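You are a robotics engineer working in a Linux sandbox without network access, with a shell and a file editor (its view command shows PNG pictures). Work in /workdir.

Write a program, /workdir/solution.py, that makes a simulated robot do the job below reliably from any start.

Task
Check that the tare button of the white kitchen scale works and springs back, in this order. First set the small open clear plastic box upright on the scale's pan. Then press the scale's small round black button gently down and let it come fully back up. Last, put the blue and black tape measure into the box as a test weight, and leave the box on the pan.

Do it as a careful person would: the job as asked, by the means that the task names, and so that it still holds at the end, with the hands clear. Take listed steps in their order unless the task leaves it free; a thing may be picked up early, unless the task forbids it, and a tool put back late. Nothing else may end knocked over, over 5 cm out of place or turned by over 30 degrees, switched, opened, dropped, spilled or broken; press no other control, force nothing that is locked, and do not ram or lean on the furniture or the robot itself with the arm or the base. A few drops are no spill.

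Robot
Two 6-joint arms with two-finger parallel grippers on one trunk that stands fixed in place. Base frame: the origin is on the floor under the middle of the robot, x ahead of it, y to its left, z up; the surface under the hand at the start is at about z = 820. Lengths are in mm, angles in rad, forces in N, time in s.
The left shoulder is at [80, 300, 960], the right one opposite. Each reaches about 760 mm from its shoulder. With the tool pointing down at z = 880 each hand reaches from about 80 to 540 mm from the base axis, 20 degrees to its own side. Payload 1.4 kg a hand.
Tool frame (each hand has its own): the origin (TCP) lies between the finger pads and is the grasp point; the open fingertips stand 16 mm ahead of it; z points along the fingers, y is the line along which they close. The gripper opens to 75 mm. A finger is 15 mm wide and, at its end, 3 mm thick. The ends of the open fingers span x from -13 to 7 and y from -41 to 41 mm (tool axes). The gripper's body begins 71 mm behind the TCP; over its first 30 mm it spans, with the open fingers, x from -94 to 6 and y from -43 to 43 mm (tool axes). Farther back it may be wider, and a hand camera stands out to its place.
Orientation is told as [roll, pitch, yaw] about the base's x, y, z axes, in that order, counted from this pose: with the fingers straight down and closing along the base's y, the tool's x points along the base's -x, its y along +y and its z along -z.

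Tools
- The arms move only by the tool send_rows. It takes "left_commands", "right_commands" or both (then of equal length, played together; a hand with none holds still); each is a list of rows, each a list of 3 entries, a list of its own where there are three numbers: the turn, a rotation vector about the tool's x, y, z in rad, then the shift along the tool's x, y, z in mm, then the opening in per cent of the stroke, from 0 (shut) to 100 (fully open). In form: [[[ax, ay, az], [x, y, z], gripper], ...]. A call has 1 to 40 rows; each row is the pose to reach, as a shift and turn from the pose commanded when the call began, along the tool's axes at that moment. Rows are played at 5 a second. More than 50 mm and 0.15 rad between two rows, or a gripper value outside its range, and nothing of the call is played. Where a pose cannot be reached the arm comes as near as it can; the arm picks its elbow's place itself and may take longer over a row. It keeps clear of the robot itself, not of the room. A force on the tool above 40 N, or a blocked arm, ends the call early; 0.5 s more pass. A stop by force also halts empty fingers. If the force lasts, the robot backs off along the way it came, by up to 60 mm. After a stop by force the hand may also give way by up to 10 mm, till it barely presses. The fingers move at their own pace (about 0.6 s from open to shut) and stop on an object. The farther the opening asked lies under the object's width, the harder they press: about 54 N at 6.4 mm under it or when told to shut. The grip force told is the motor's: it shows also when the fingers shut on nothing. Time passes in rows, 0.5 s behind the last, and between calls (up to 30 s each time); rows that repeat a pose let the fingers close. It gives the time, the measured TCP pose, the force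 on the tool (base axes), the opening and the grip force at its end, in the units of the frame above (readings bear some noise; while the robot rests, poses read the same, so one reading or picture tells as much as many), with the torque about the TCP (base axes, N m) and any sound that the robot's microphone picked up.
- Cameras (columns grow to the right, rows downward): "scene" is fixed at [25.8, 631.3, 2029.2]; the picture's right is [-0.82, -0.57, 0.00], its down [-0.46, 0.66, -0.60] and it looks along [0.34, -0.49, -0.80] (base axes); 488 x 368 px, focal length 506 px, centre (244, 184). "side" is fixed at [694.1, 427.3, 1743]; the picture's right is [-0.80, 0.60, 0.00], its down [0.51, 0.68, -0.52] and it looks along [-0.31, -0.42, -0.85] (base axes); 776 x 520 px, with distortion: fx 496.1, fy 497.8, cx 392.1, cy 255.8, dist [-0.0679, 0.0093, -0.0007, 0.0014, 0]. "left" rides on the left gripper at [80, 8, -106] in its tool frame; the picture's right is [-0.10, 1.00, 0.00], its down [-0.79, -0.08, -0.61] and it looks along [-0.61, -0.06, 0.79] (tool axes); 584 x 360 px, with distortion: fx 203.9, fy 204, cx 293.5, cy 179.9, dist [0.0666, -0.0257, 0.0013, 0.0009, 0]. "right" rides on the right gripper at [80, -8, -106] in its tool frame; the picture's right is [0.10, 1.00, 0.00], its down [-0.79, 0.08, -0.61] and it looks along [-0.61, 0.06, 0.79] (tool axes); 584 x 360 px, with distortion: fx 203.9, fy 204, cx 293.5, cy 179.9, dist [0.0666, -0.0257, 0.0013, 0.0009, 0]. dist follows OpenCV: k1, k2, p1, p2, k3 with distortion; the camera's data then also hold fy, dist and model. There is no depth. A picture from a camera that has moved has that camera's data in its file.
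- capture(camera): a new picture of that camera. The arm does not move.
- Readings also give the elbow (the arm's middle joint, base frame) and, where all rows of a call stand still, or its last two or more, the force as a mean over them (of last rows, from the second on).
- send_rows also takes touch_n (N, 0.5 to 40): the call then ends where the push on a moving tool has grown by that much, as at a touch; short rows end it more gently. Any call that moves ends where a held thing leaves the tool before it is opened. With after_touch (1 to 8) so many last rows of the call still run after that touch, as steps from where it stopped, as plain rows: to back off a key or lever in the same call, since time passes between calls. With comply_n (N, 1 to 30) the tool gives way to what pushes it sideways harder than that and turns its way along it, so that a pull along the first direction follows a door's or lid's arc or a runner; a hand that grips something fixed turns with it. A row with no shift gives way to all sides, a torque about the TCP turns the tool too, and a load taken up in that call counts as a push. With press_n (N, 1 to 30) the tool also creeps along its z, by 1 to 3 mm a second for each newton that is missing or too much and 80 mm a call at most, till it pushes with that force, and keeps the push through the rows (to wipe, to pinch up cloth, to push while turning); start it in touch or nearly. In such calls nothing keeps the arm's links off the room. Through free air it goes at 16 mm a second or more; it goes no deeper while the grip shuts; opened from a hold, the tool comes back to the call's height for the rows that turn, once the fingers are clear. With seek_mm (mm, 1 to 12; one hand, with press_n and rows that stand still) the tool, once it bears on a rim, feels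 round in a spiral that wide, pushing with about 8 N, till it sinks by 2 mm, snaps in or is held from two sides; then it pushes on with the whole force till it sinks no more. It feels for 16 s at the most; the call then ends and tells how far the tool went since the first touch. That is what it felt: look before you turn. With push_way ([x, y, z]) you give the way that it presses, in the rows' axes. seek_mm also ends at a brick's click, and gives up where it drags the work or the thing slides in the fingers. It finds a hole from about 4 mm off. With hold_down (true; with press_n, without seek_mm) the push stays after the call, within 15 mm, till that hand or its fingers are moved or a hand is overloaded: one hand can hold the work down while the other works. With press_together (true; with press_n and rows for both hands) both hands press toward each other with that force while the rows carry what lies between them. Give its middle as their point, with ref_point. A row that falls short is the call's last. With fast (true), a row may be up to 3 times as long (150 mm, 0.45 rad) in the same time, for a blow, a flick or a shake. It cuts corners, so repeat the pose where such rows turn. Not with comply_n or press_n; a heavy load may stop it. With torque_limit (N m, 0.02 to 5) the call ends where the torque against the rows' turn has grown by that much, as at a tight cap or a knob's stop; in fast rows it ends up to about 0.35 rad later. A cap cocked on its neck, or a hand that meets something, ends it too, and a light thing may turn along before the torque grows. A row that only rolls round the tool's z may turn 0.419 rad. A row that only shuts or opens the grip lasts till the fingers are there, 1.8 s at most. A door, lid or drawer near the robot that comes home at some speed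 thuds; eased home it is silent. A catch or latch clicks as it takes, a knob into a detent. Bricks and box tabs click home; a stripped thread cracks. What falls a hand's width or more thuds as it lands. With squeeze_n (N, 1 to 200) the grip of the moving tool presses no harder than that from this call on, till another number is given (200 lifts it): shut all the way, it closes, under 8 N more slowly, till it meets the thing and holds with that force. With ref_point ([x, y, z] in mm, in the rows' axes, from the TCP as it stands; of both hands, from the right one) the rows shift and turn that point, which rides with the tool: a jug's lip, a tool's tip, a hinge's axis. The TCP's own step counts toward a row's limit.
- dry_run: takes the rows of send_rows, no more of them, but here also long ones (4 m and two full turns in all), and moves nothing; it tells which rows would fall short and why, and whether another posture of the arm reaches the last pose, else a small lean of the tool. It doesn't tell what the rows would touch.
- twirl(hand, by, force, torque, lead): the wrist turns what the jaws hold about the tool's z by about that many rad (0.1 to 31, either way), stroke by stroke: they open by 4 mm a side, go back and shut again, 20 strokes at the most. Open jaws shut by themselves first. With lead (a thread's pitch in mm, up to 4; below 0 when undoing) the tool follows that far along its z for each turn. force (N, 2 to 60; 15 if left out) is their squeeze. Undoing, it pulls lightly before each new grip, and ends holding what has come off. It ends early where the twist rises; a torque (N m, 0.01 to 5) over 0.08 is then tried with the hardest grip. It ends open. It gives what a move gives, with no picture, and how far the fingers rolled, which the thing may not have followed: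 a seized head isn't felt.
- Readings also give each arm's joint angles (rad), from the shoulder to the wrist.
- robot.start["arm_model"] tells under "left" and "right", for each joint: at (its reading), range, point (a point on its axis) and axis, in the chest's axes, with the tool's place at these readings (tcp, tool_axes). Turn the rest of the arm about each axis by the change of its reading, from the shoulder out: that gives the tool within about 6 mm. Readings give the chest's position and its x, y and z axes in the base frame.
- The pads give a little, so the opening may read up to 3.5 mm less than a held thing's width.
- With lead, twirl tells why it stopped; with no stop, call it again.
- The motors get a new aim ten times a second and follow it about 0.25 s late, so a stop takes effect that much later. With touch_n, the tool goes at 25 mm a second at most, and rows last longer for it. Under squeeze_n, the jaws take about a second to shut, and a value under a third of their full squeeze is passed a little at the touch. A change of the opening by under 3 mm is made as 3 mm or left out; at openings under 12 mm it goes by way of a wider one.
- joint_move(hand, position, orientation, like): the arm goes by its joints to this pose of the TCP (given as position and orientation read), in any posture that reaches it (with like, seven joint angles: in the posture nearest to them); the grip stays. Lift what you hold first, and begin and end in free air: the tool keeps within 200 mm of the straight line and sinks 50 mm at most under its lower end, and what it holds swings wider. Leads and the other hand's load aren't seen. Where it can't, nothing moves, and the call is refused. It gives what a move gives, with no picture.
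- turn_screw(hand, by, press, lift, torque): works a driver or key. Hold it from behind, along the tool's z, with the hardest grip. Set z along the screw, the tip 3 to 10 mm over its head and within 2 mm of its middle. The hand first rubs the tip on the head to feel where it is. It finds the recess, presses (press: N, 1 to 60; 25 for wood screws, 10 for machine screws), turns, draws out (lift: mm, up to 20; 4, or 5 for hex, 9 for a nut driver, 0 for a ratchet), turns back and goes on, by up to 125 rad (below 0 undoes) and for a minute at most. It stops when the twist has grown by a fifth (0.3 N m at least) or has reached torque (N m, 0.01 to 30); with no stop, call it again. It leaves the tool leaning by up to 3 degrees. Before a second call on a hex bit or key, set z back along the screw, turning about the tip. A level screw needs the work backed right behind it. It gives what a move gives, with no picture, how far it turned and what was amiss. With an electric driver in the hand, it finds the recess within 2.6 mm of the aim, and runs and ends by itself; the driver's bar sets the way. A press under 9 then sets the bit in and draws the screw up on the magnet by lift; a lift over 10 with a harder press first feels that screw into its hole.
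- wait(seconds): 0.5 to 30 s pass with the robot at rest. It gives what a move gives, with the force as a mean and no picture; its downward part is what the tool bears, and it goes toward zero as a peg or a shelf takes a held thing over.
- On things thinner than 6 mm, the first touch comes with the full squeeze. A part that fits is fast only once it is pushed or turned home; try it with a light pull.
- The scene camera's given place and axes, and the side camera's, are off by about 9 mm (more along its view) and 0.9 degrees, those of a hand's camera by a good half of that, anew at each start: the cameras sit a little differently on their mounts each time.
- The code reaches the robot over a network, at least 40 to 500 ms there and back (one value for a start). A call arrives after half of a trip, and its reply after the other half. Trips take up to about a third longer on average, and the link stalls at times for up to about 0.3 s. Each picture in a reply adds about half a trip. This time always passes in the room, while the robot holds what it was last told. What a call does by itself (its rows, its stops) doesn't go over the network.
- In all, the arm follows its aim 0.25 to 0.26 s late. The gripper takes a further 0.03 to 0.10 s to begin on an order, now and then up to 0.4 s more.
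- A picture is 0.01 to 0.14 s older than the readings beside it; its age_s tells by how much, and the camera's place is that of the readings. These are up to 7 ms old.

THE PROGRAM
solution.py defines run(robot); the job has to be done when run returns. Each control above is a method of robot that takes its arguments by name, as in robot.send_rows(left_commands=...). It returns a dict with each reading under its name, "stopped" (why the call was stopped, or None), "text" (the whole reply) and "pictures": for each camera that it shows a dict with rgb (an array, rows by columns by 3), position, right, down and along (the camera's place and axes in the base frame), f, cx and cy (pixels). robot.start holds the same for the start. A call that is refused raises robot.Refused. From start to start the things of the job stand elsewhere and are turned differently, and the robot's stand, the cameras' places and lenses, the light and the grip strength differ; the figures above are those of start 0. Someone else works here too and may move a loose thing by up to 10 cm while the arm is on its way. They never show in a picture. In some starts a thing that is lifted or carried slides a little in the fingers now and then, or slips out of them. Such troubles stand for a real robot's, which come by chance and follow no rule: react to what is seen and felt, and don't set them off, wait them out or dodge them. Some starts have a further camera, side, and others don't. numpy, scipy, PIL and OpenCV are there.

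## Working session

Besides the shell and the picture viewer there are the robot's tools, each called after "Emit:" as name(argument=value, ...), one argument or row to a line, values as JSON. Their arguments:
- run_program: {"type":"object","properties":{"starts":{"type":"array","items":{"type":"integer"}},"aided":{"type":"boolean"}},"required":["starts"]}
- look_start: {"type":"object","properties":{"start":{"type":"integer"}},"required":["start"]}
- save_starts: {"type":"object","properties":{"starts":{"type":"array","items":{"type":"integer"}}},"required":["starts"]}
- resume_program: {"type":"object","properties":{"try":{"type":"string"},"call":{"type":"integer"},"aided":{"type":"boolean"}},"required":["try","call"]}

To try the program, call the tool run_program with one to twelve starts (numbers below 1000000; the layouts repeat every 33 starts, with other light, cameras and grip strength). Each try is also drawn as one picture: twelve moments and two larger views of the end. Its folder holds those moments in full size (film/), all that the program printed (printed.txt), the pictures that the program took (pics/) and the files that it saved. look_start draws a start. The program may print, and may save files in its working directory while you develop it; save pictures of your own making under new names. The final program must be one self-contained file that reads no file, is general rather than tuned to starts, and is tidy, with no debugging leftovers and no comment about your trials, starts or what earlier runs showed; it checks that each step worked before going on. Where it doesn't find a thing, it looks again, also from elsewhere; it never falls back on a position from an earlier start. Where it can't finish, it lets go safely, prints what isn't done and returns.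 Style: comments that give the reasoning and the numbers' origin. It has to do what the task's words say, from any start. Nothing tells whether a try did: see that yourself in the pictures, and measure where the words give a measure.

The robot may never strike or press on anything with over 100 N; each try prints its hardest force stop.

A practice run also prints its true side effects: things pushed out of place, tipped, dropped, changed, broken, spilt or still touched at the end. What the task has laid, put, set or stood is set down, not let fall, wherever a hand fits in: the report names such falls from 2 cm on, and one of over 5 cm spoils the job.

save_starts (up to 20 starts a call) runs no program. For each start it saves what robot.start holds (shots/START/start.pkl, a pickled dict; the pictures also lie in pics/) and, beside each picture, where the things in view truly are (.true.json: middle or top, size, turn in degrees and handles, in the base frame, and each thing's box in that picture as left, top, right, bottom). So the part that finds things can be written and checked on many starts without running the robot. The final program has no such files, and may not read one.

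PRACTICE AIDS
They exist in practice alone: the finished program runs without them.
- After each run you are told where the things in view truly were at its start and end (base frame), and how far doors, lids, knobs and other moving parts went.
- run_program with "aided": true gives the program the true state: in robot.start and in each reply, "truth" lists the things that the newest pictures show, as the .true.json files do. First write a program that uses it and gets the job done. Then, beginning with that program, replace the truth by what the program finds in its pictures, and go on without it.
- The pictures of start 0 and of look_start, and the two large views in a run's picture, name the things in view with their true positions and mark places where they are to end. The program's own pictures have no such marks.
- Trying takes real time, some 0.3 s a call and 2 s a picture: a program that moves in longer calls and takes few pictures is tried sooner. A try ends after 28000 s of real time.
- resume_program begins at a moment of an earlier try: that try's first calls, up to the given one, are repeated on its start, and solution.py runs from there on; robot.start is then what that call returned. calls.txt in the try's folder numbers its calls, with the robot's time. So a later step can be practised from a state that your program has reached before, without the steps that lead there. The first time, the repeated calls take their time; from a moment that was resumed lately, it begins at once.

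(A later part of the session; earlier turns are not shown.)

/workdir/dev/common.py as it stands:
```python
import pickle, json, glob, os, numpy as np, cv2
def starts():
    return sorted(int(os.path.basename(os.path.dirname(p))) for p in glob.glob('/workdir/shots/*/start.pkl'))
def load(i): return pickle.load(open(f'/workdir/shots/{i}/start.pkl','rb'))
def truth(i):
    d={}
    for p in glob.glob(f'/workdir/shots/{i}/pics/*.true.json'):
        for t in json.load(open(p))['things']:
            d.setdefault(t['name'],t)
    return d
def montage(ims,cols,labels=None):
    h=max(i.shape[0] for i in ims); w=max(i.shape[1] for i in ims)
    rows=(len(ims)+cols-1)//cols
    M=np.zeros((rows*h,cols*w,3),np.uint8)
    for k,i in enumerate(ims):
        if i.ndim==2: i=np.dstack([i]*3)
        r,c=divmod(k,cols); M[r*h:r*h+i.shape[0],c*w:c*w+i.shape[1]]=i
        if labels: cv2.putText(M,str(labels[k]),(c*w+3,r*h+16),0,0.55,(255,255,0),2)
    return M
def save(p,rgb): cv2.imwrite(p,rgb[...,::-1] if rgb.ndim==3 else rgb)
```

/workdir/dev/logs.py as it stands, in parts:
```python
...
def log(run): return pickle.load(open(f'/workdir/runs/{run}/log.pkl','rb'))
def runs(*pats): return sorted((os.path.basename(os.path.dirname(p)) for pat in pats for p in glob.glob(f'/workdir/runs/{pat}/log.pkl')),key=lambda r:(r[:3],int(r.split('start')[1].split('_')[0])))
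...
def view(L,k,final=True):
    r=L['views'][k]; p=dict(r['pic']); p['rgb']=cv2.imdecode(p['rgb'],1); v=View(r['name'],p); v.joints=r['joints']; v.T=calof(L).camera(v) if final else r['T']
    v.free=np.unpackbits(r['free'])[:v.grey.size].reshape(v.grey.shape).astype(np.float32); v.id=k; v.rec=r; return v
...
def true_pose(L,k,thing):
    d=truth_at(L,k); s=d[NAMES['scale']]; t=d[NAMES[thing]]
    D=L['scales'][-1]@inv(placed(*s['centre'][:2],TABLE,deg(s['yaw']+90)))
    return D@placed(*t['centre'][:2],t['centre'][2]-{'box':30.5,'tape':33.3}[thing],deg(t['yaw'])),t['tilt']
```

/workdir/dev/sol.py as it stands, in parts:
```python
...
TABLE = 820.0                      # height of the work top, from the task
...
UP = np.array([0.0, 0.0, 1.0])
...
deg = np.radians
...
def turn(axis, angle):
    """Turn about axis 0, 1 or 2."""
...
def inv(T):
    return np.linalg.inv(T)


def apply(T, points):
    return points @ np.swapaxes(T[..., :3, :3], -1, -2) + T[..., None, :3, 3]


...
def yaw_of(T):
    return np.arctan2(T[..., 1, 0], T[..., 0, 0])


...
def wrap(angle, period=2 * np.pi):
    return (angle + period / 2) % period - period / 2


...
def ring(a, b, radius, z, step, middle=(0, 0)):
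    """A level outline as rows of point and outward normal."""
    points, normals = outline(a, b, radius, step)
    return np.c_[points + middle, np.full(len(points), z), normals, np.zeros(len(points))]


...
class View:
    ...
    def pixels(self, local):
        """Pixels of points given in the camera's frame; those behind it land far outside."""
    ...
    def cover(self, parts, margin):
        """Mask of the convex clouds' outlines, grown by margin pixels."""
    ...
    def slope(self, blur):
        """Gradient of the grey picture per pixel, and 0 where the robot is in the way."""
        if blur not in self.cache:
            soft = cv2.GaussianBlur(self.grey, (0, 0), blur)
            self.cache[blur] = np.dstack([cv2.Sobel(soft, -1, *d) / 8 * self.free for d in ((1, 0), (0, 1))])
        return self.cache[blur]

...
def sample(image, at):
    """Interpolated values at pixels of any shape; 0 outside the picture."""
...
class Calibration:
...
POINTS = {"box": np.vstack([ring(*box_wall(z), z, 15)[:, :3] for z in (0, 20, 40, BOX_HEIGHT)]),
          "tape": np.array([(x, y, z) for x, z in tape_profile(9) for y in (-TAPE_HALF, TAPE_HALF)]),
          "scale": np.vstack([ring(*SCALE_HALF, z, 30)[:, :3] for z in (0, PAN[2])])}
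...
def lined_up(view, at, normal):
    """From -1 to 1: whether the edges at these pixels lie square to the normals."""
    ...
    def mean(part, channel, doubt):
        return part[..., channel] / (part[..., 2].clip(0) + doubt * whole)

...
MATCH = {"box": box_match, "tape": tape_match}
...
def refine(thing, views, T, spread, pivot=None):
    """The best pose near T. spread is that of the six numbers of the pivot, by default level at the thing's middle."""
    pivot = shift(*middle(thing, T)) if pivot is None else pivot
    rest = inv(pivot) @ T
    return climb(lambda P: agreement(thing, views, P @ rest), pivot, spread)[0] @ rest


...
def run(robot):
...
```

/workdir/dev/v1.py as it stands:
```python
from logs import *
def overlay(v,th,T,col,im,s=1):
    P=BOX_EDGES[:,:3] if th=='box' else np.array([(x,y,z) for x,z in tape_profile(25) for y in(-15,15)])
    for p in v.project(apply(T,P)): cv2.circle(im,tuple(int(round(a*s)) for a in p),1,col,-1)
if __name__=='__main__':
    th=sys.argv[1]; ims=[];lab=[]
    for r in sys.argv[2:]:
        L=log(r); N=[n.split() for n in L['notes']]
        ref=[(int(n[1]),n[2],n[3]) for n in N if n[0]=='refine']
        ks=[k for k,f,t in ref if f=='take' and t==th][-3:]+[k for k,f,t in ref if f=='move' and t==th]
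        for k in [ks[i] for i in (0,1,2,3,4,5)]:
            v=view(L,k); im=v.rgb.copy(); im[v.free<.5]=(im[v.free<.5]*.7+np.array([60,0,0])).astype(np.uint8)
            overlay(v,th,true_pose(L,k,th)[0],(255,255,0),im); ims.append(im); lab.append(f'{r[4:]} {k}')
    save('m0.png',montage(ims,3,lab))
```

View /workdir/dev/m0.png

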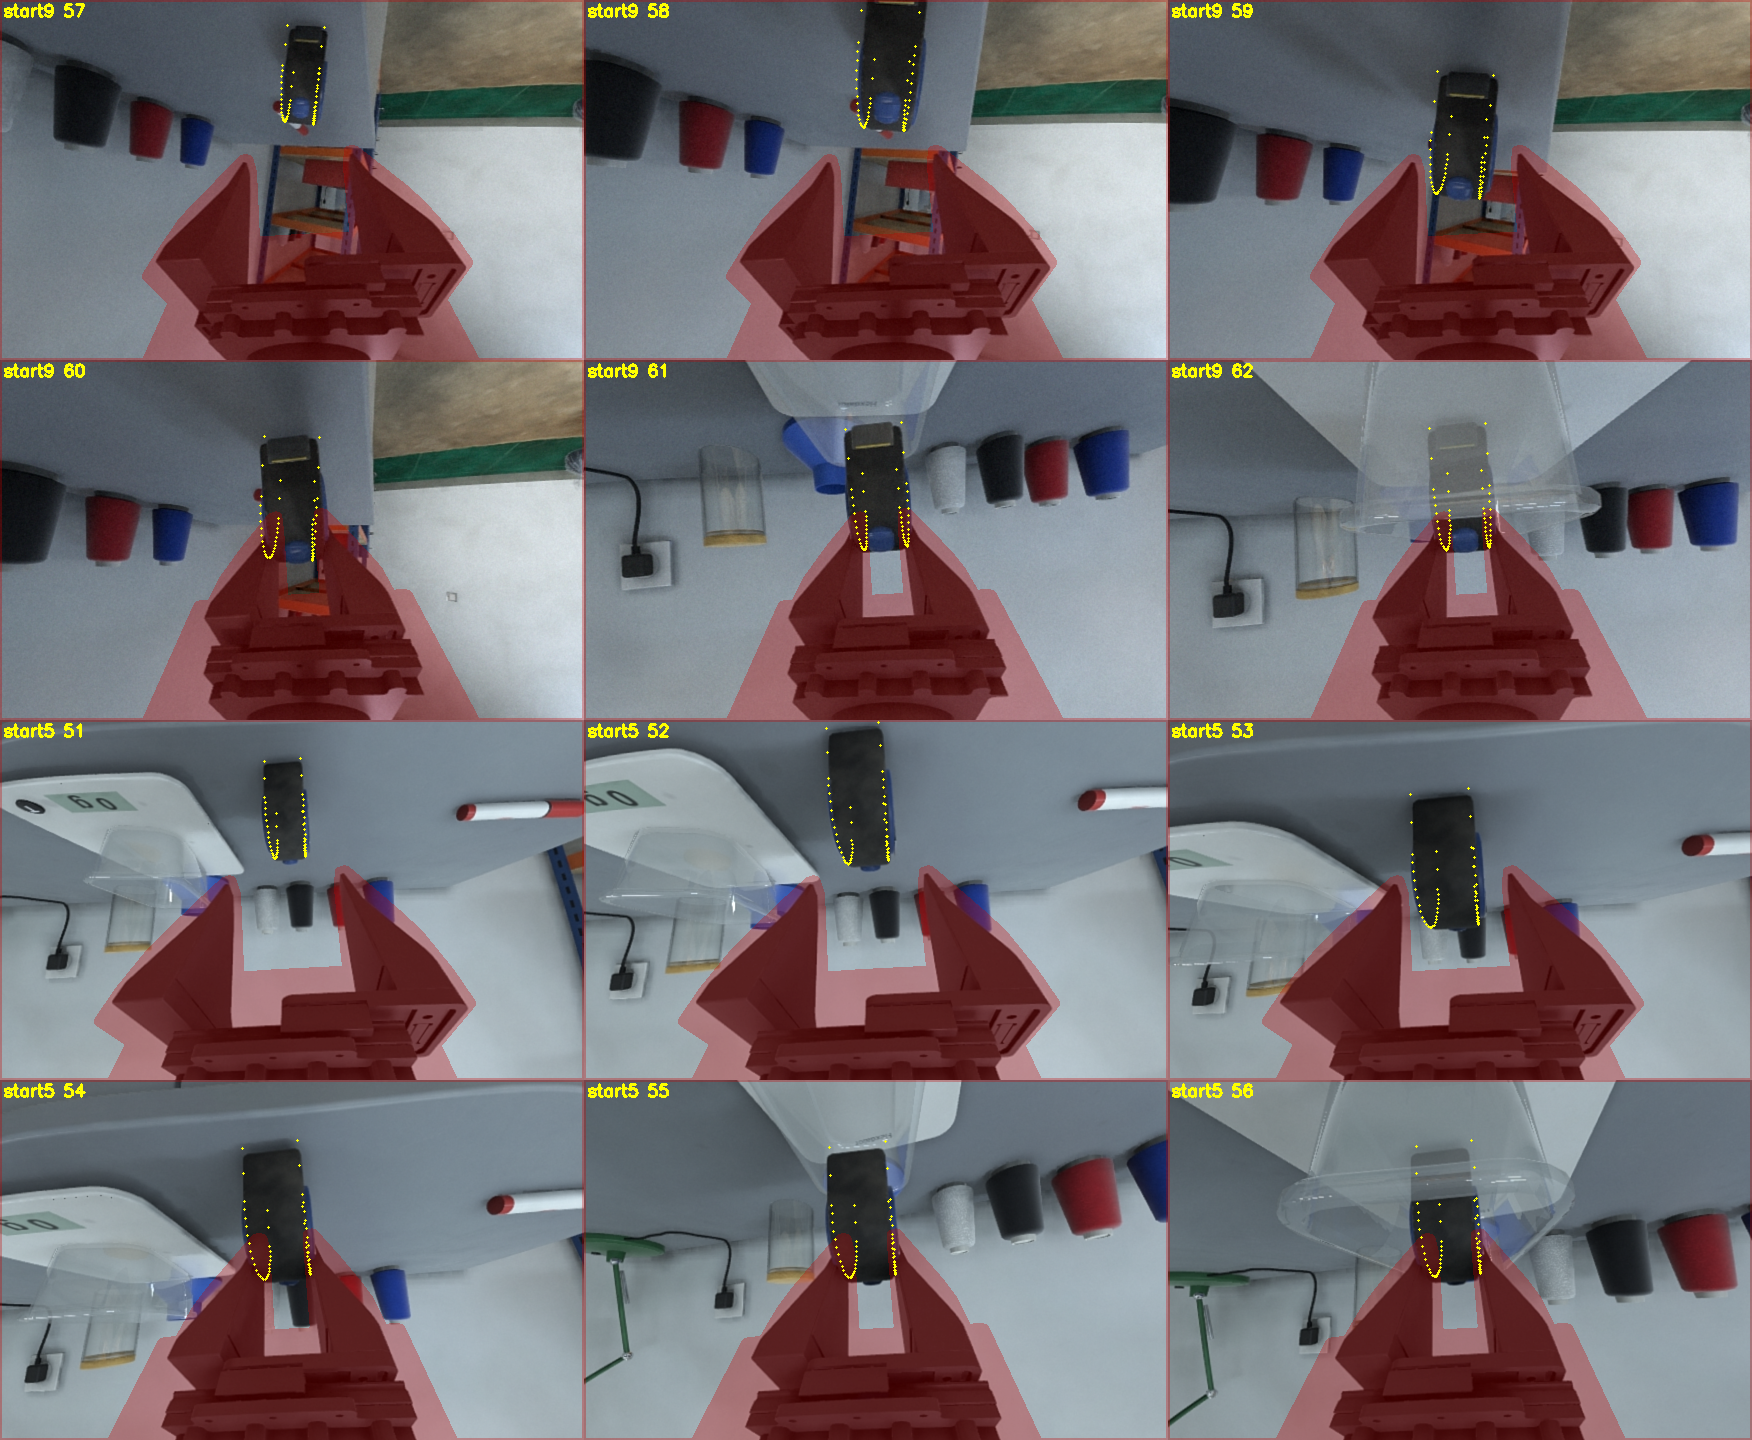

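```bash
cd /workdir/dev; python v1.py box 006_start9 006_start6
```

```text
(no output)
```

View /workdir/dev/m0.png

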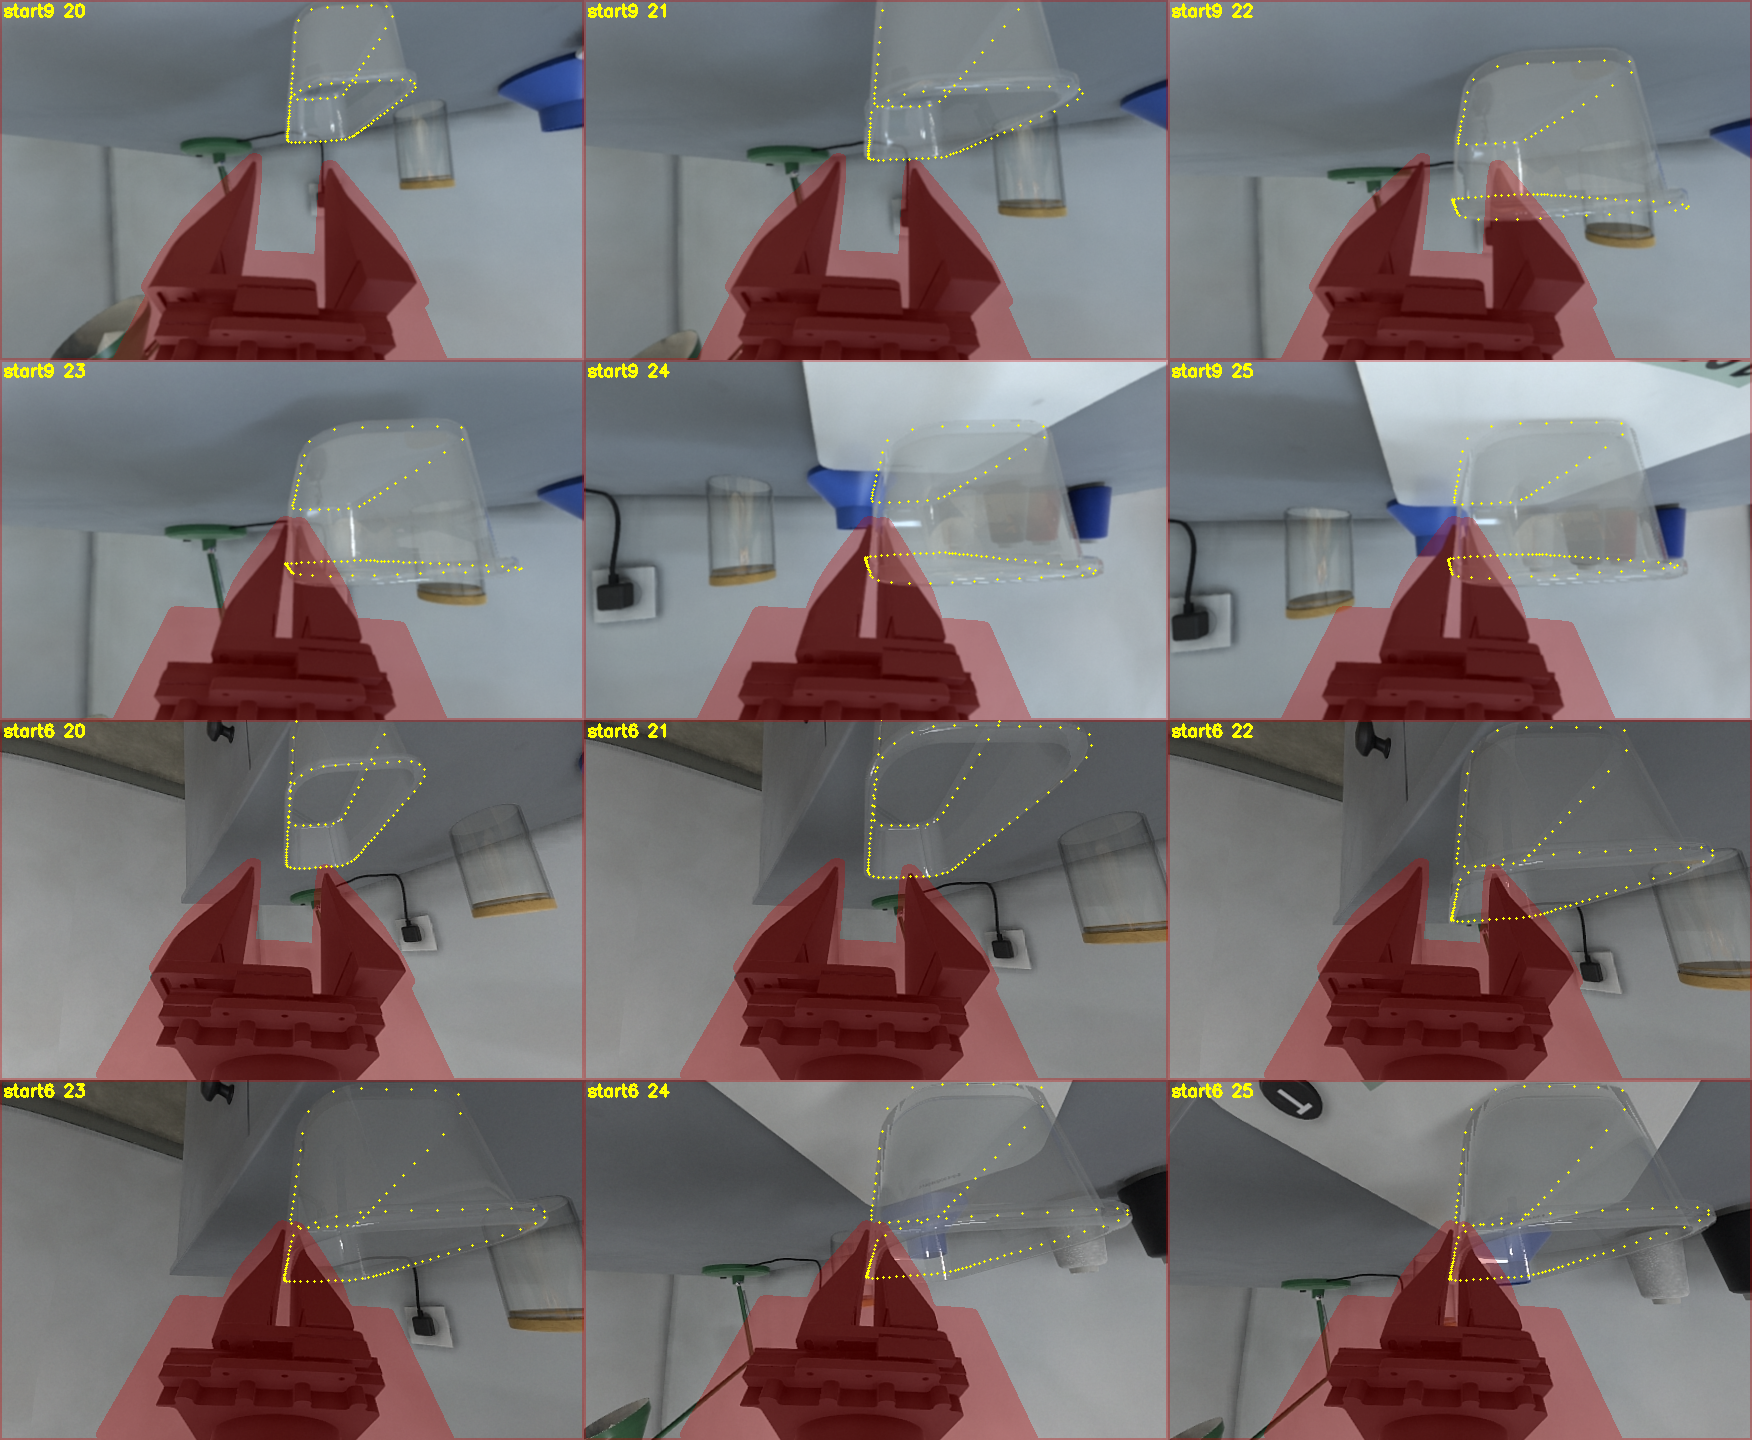

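```bash
cd /workdir/dev; cat > v2.py <<'E'
from logs import *
ims=[]
for r,k in (('006_start9',21),('006_start9',25),('006_start6',21),('006_start6',25)):
    L=log(r); v=view(L,k); im=v.rgb[:250,260:584].astype(np.float32); g=im.mean(-1); lo,hi=np.percentile(g,[8,97]); im=np.clip((im-lo)/(hi-lo)*255,0,255).astype(np.uint8)
    ims.append(cv2.resize(im,None,fx=2.5,fy=2.5,interpolation=cv2.INTER_CUBIC))
save('m0.png',montage(ims,2))
E
python v2.py
```

```text
(no output)
```

View /workdir/dev/m0.png

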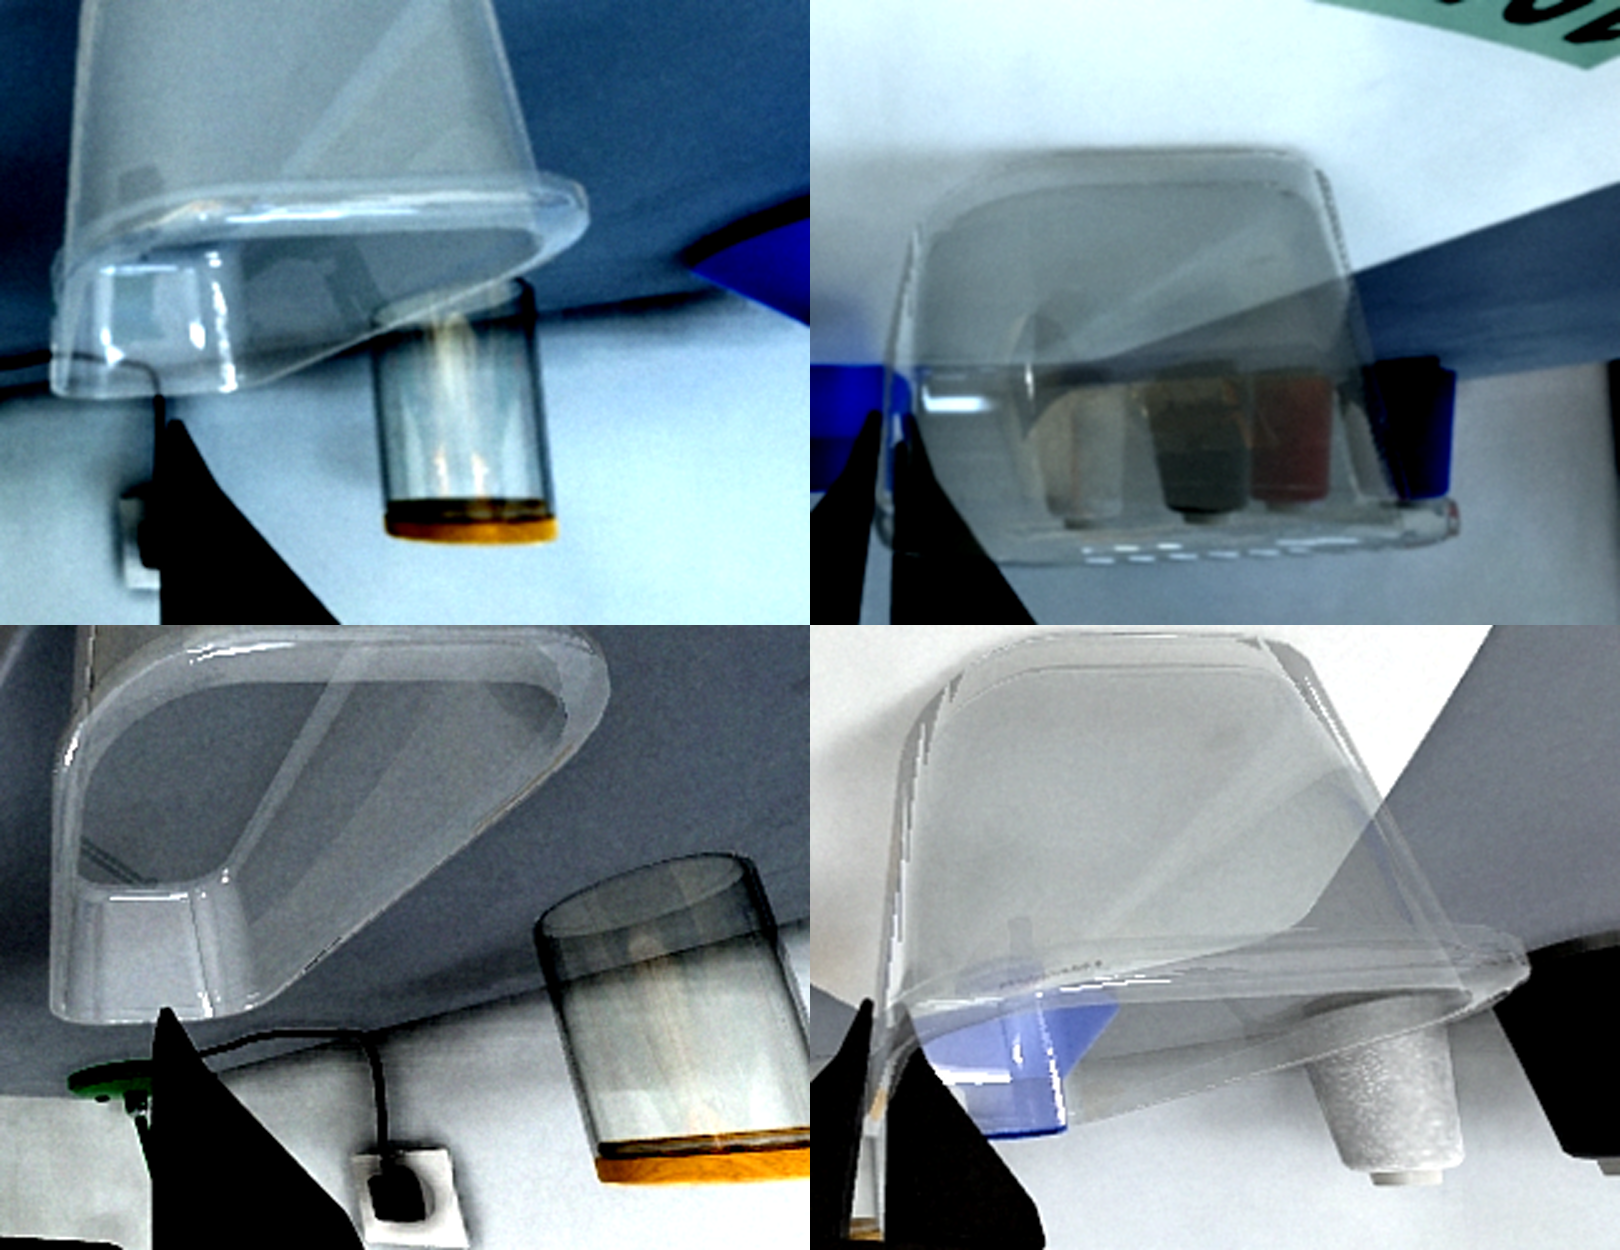

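```bash
cd /workdir/dev; cat > cache3.py <<'E'
from logs import *
# collect labelled close views
C=[]
for r in runs(*sys.argv[1:]):
    L=log(r); N=[n.split() for n in L['notes']]
    ref=[(int(n[1]),n[2],n[3]) for n in N if n[0]=='refine']
    finds=[k for k,v in enumerate(L['views']) if '_find' in v['stack']]; finds=list(zip(finds[::2],finds[1::2])); names=[n[1] for n in N if n[0]=='find']
    def V(k):
        v=view(L,k); v.tool=v.rec['tools'][v.name]; v.rec=None; return v
    for (a,b),th in zip(finds,names):
        G,_=true_pose(L,b,th); C.append(dict(run=r,th=th,kind='find'+'P'*int(G[2,3]>TABLE+10),vs=[V(a),V(b)],G=G))
    for th in('box','tape'):
        tk=[k for k,f,t in ref if f=='take' and t==th][-3:]
        if len(tk)<3: continue
        for nm,k in zip(('hover','48','grasp'),tk): C.append(dict(run=r,th=th,kind=nm,vs=[V(k)],G=true_pose(L,k,th)[0]))
        mv=[k for k,f,t in ref if f=='move' and t==th]; tool=L['views'][tk[-1]]['tools'][L['views'][tk[-1]]['name']]; held=inv(tool)@true_pose(L,tk[-1],th)[0]
        for nm,k in zip(('lift','carried','down'),mv):
            G,tilt=true_pose(L,k,th); v=V(k); P=v.tool
            if abs(wrap(yaw_of(G)-yaw_of(P@held)))>1.5: G=G@turn(2,np.pi)
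            C.append(dict(run=r,th=th,kind=nm,vs=[v],G=G,tilt=tilt,guess=P@held))
    k=mv[1]; v=V(k); v.free*=1-v.cover([apply(true_pose(L,k,'tape')[0],POINTS['tape'])],8)
    C.append(dict(run=r,th='box',kind='under',vs=[v],G=true_pose(L,k,'box')[0]))
pickle.dump(C,open('close.pkl','wb')); print(len(C))
E
python cache3.py '005*' '006*'
cat > tube.py <<'E'
from logs import *
def tube(centres, along, radius, out, span):
    rows=np.column_stack(np.broadcast_arrays(*[np.atleast_2d(centres).T[i] for i in range(3)],*np.atleast_2d(along).T,radius,*np.atleast_2d(out).T,np.cos(span)))
    return np.vstack([rows,rows*[1,1,1,-1,-1,-1,1,1,1,1,1]])
def contour(view,T,tubes):
    to_camera=inv(view.T)@T
    centre,along,radius,out,limit=np.split(tubes,[3,6,7,10],1)
    across=np.cross(along,centre-inv(to_camera)[...,None,:3,3])
    size=np.linalg.norm(across,axis=-1,keepdims=True)+1e-9
    across/=size; dist=size/np.linalg.norm(along,axis=-1,keepdims=True)
    points=centre+across*radius/np.sqrt(np.maximum(1-(radius/dist)**2,0.3))
    at=view.pixels(apply(to_camera,points)); run=view.pixels(apply(to_camera,points+along*0.1))-at
    length=np.linalg.norm(run,axis=-1)+1e-9
    valid=np.clip(((across*out).sum(-1)-limit[:,0])/0.1+1,0,1)
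    return at,run[...,::-1]*[1,-1]/length[...,None],valid,length*10
def box_tubes(p):
    a,b,c,z,r,fa,fb,fc,fr,ta,tb,tc=p
    rim=ring(a,b,c,z,10); foot=ring(fa-fr,fb-fr,fc-fr,fr,10)
    parts=[tube(rim[:,:3],10*np.cross(UP,rim[:,3:]),r,rim[:,3:],np.pi),
           tube(foot[:,:3],10*np.cross(UP,foot[:,3:]),fr,(foot[:,3:]-UP)/2**.5,deg(50))]
    s=np.linspace(.12,.82,6)[:,None]
    for sx,sy in itertools.product((-1,1),(-1,1)):
        lo=np.array([sx*(fa-fc),sy*(fb-fc),0]); hi=np.array([sx*(ta-tc),sy*(tb-tc),61])
        parts.append(tube(lo+(hi-lo)*s,(hi-lo)*.14,fc+(tc-fc)*s[:,0],np.array([sx,sy,-.2])/2.04**.5,deg(45)))
    return np.vstack(parts)
P0=np.array([78.5,42.5,20,58.3,2.8,68.5,34.5,14,3.5,79,43,20.])
E
cat > v3.py <<'E'
from tube import *
C=pickle.load(open('close.pkl','rb')); M=box_tubes(P0); print(len(M)); ims=[]
for c in C:
    if c['th']=='box' and c['run'] in('006_start9','006_start6') and c['kind'] in('48','down'):
        v=c['vs'][0]; im=v.rgb[:250,260:584].astype(np.float32); g=im.mean(-1); lo,hi=np.percentile(g,[8,97]); im=np.clip((im-lo)/(hi-lo)*255,0,255).astype(np.uint8)
        im=cv2.resize(im,None,fx=2.5,fy=2.5,interpolation=cv2.INTER_CUBIC); at,n,val,l=contour(v,c['G'],M)
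        for p,q in zip(at[val>.5],n[val>.5]):
            a=(p-[260,0]+.5)*2.5-.5; cv2.circle(im,tuple(a.round().astype(int).tolist()),2,(255,255,0),-1); cv2.line(im,tuple(a.round().astype(int).tolist()),tuple((a+q*7).round().astype(int).tolist()),(255,0,0))
        ims.append(im)
save('m0.png',montage(ims,2))
E
python v3.py
```

```text
Traceback (most recent call last):
  File "/workdir/dev/cache3.py", line 21, in <module>
    k=mv[1]; v=V(k); v.free*=1-v.cover([apply(true_pose(L,k,'tape')[0],POINTS['tape'])],8)
      ^^
NameError: name 'mv' is not defined
Traceback (most recent call last):
  File "/workdir/dev/v3.py", line 2, in <module>
    C=pickle.load(open('close.pkl','rb')); M=box_tubes(P0); print(len(M)); ims=[]
                  ~~~~^^^^^^^^^^^^^^^^^^
FileNotFoundError: [Errno 2] No such file or directory: 'close.pkl'
```

View /workdir/dev/m0.png

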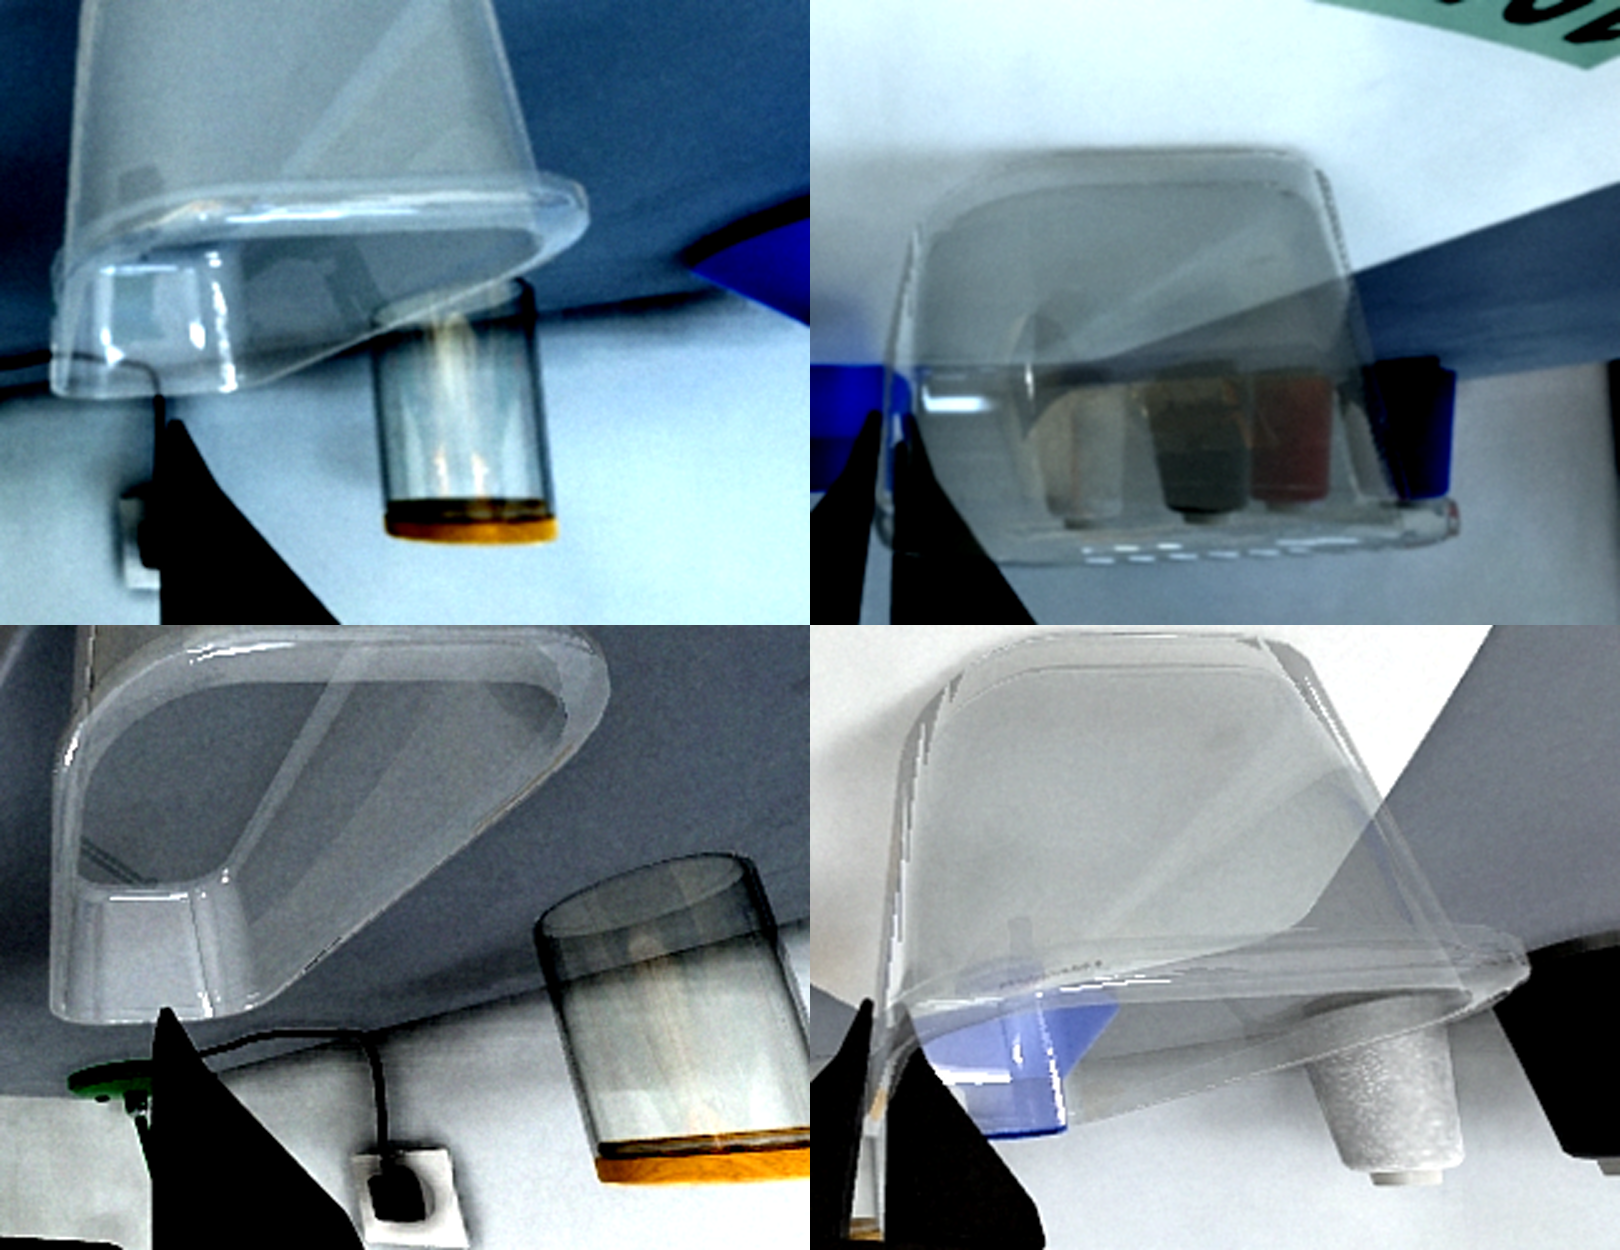

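```bash
cd /workdir/dev; python cache3.py '006*' && sed -i 's/fx=2.5,fy=2.5/fx=2,fy=2/; s/\*2.5-.5/*2-.5/' v3.py && python v3.py
```

```text
215
216
```

View /workdir/dev/m0.png

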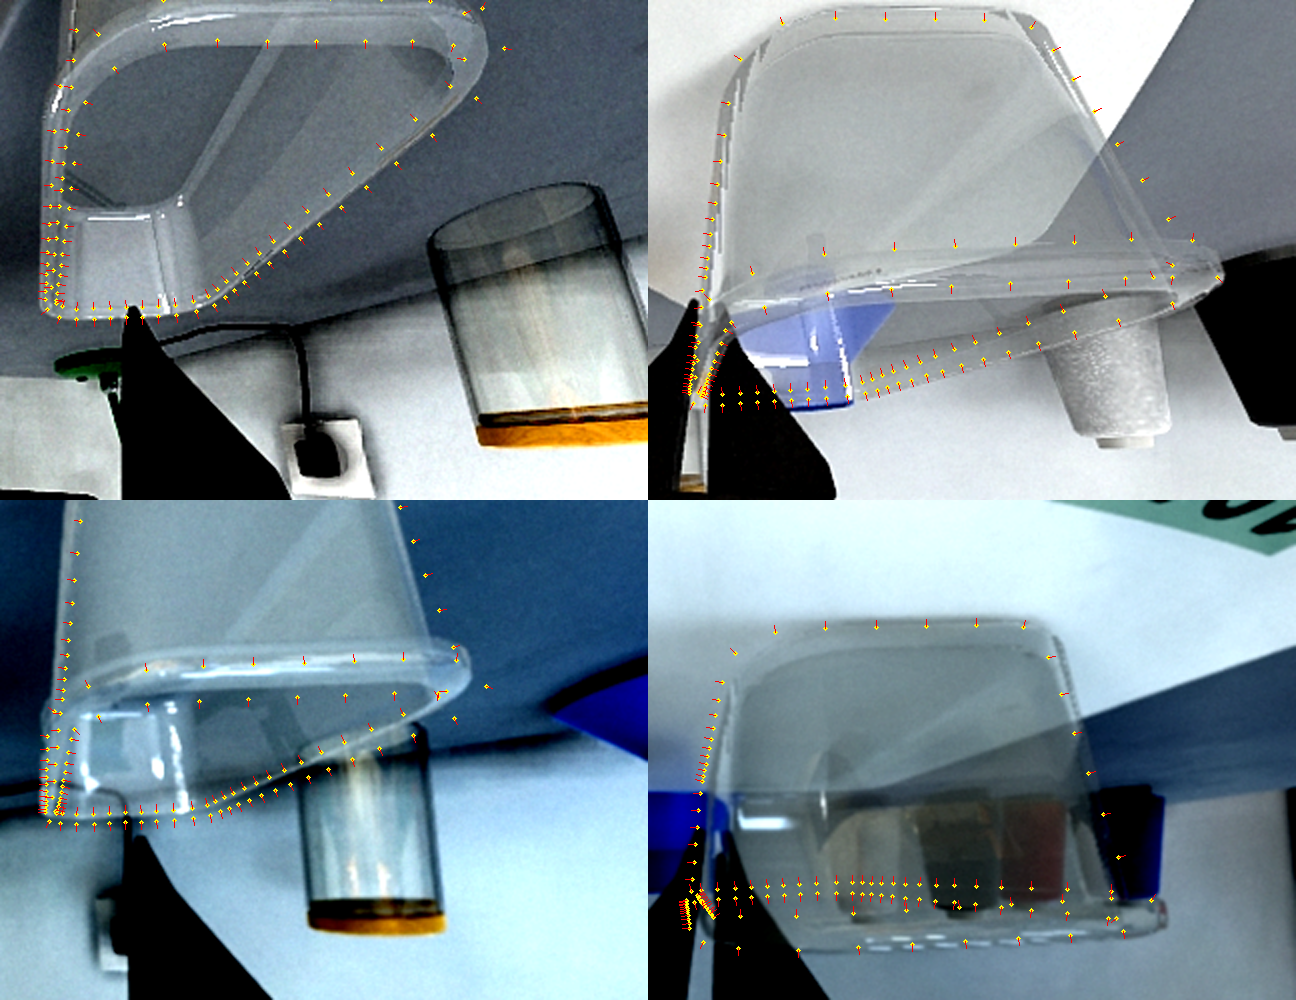

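```bash
cd /workdir/dev; sed -i 's/run\[...,::-1\]\*\[1,-1\]/run[...,::-1]*[-1,1]/' tube.py; cat >> tube.py <<'E'
def resp(view,at,normal,kind):
    if kind==0: return lined_up(view,at,normal)
    key=('r',kind)
    if key not in view.cache:
        b,t,g,w={1:(1.0,0.8,3,0),2:(1.0,0.8,3,3),3:(1.3,1.0,3,4),4:(1.0,1.0,6,2),5:(0.8,1.2,2,3),6:(1.5,1.0,6,0)}[kind]
        u,v=np.moveaxis(view.slope(b),-1,0)
        ten=cv2.GaussianBlur(np.dstack([u*u-v*v,2*u*v,u*u+v*v]),(0,0),t)
        grain=g*np.percentile(ten[...,2][view.free>0],30)+0.05
        den=ten[...,2]+grain
        if w: den=0.7*den+0.3*(cv2.GaussianBlur(ten[...,2],(0,0),w)+grain)
        view.cache[key]=ten[...,:2]/den[...,None]*view.free[...,None]
    lines,u,v=sample(view.cache[key],at),normal[...,0],normal[...,1]
    return lines[...,0]*(u*u-v*v)+lines[...,1]*2*u*v
def bmatch(view,T,M,kind=0,pw=.5):
    at,n,val,l=contour(view,T,M); w=val*np.minimum(l,30)**pw; w/=w.sum(-1,keepdims=True)
    shown=(sample(view.free,at)*w).sum(-1)
    return (resp(view,at,n,kind)*w).sum(-1)/(shown+.02),shown
E
cat > f1.py <<'E'
from tube import *
import sol
C=[c for c in pickle.load(open('close.pkl','rb')) if c['th']=='box' and c['kind'] in('find','findP','hover','48','grasp','down')]
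items=[[v,c['G']] for c in C for v in c['vs']]; p=P0.copy()
for it in range(3):
    M=box_tubes(p); sol.MATCH['box']=lambda v,T:bmatch(v,T,M,1)
    for x in items: x[1]=refine('box',[x[0]],x[1],[1.5,1.5,1.5,.008,.008,.015])
    f=lambda q:np.mean([bmatch(v,T,m,1)[0] for m in [box_tubes(q)] for v,T in items])
    for i in range(len(p)):
        ds=np.array([-1.5,-.75,0,.75,1.5])*(2 if i in(2,7,11,8) else 1)*.7**it; s=[f(p+np.eye(len(p))[i]*d) for d in ds]; p[i]+=ds[np.argmax(s)]
    print(p,f(p))
# responses by class
M=box_tubes(p); R=collections.defaultdict(list)
nr=len(ring(*p[:4],10))*2; nf=len(ring(p[5]-p[8],p[6]-p[8],p[7]-p[8],0,10))*2
for v,T in items:
    at,n,val,l=contour(v,T,M); r=resp(v,at,n,1); ok=(val>.5)&(sample(v.free,at)>.9); eye=(inv(T)@v.T)[:3,3]
    ac=np.cross(M[:,3:6],M[:,:3]-eye); ac/=np.linalg.norm(ac,axis=1,keepdims=True); near=((eye-M[:,:3])*M[:,7:10]).sum(1)>0; outer=(ac*M[:,7:10]).sum(1)>0
    for i in np.where(ok)[0]: R[('rim',near[i],outer[i]) if i<nr else 'foot' if i<nr+nf else 'wall'].append(r[i])
for k,x in R.items(): print(k,len(x),np.mean(x).round(2))
E
time python f1.py
```

```text
[78.5 42.5 20.  58.3  2.8 68.5 34.5 14.   3.5 79.  43.  20. ] 0.6882779793721552
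[78.5 42.5 20.  58.3  2.8 68.5 34.5 14.   3.5 79.  43.  20. ] 0.6927574855613869
[78.5 42.5 20.  58.3  2.8 68.5 34.5 14.   3.5 79.  43.4 20. ] 0.6941708197653806
('rim', np.True_, np.False_) 1648 0.7
('rim', np.False_, np.False_) 2344 0.61
('rim', np.True_, np.True_) 1615 0.79
('rim', np.False_, np.True_) 2326 0.76
foot 1620 0.76
wall 1052 0.64
real	0m15.848s
user	0m15.631s
sys	0m0.376s
```

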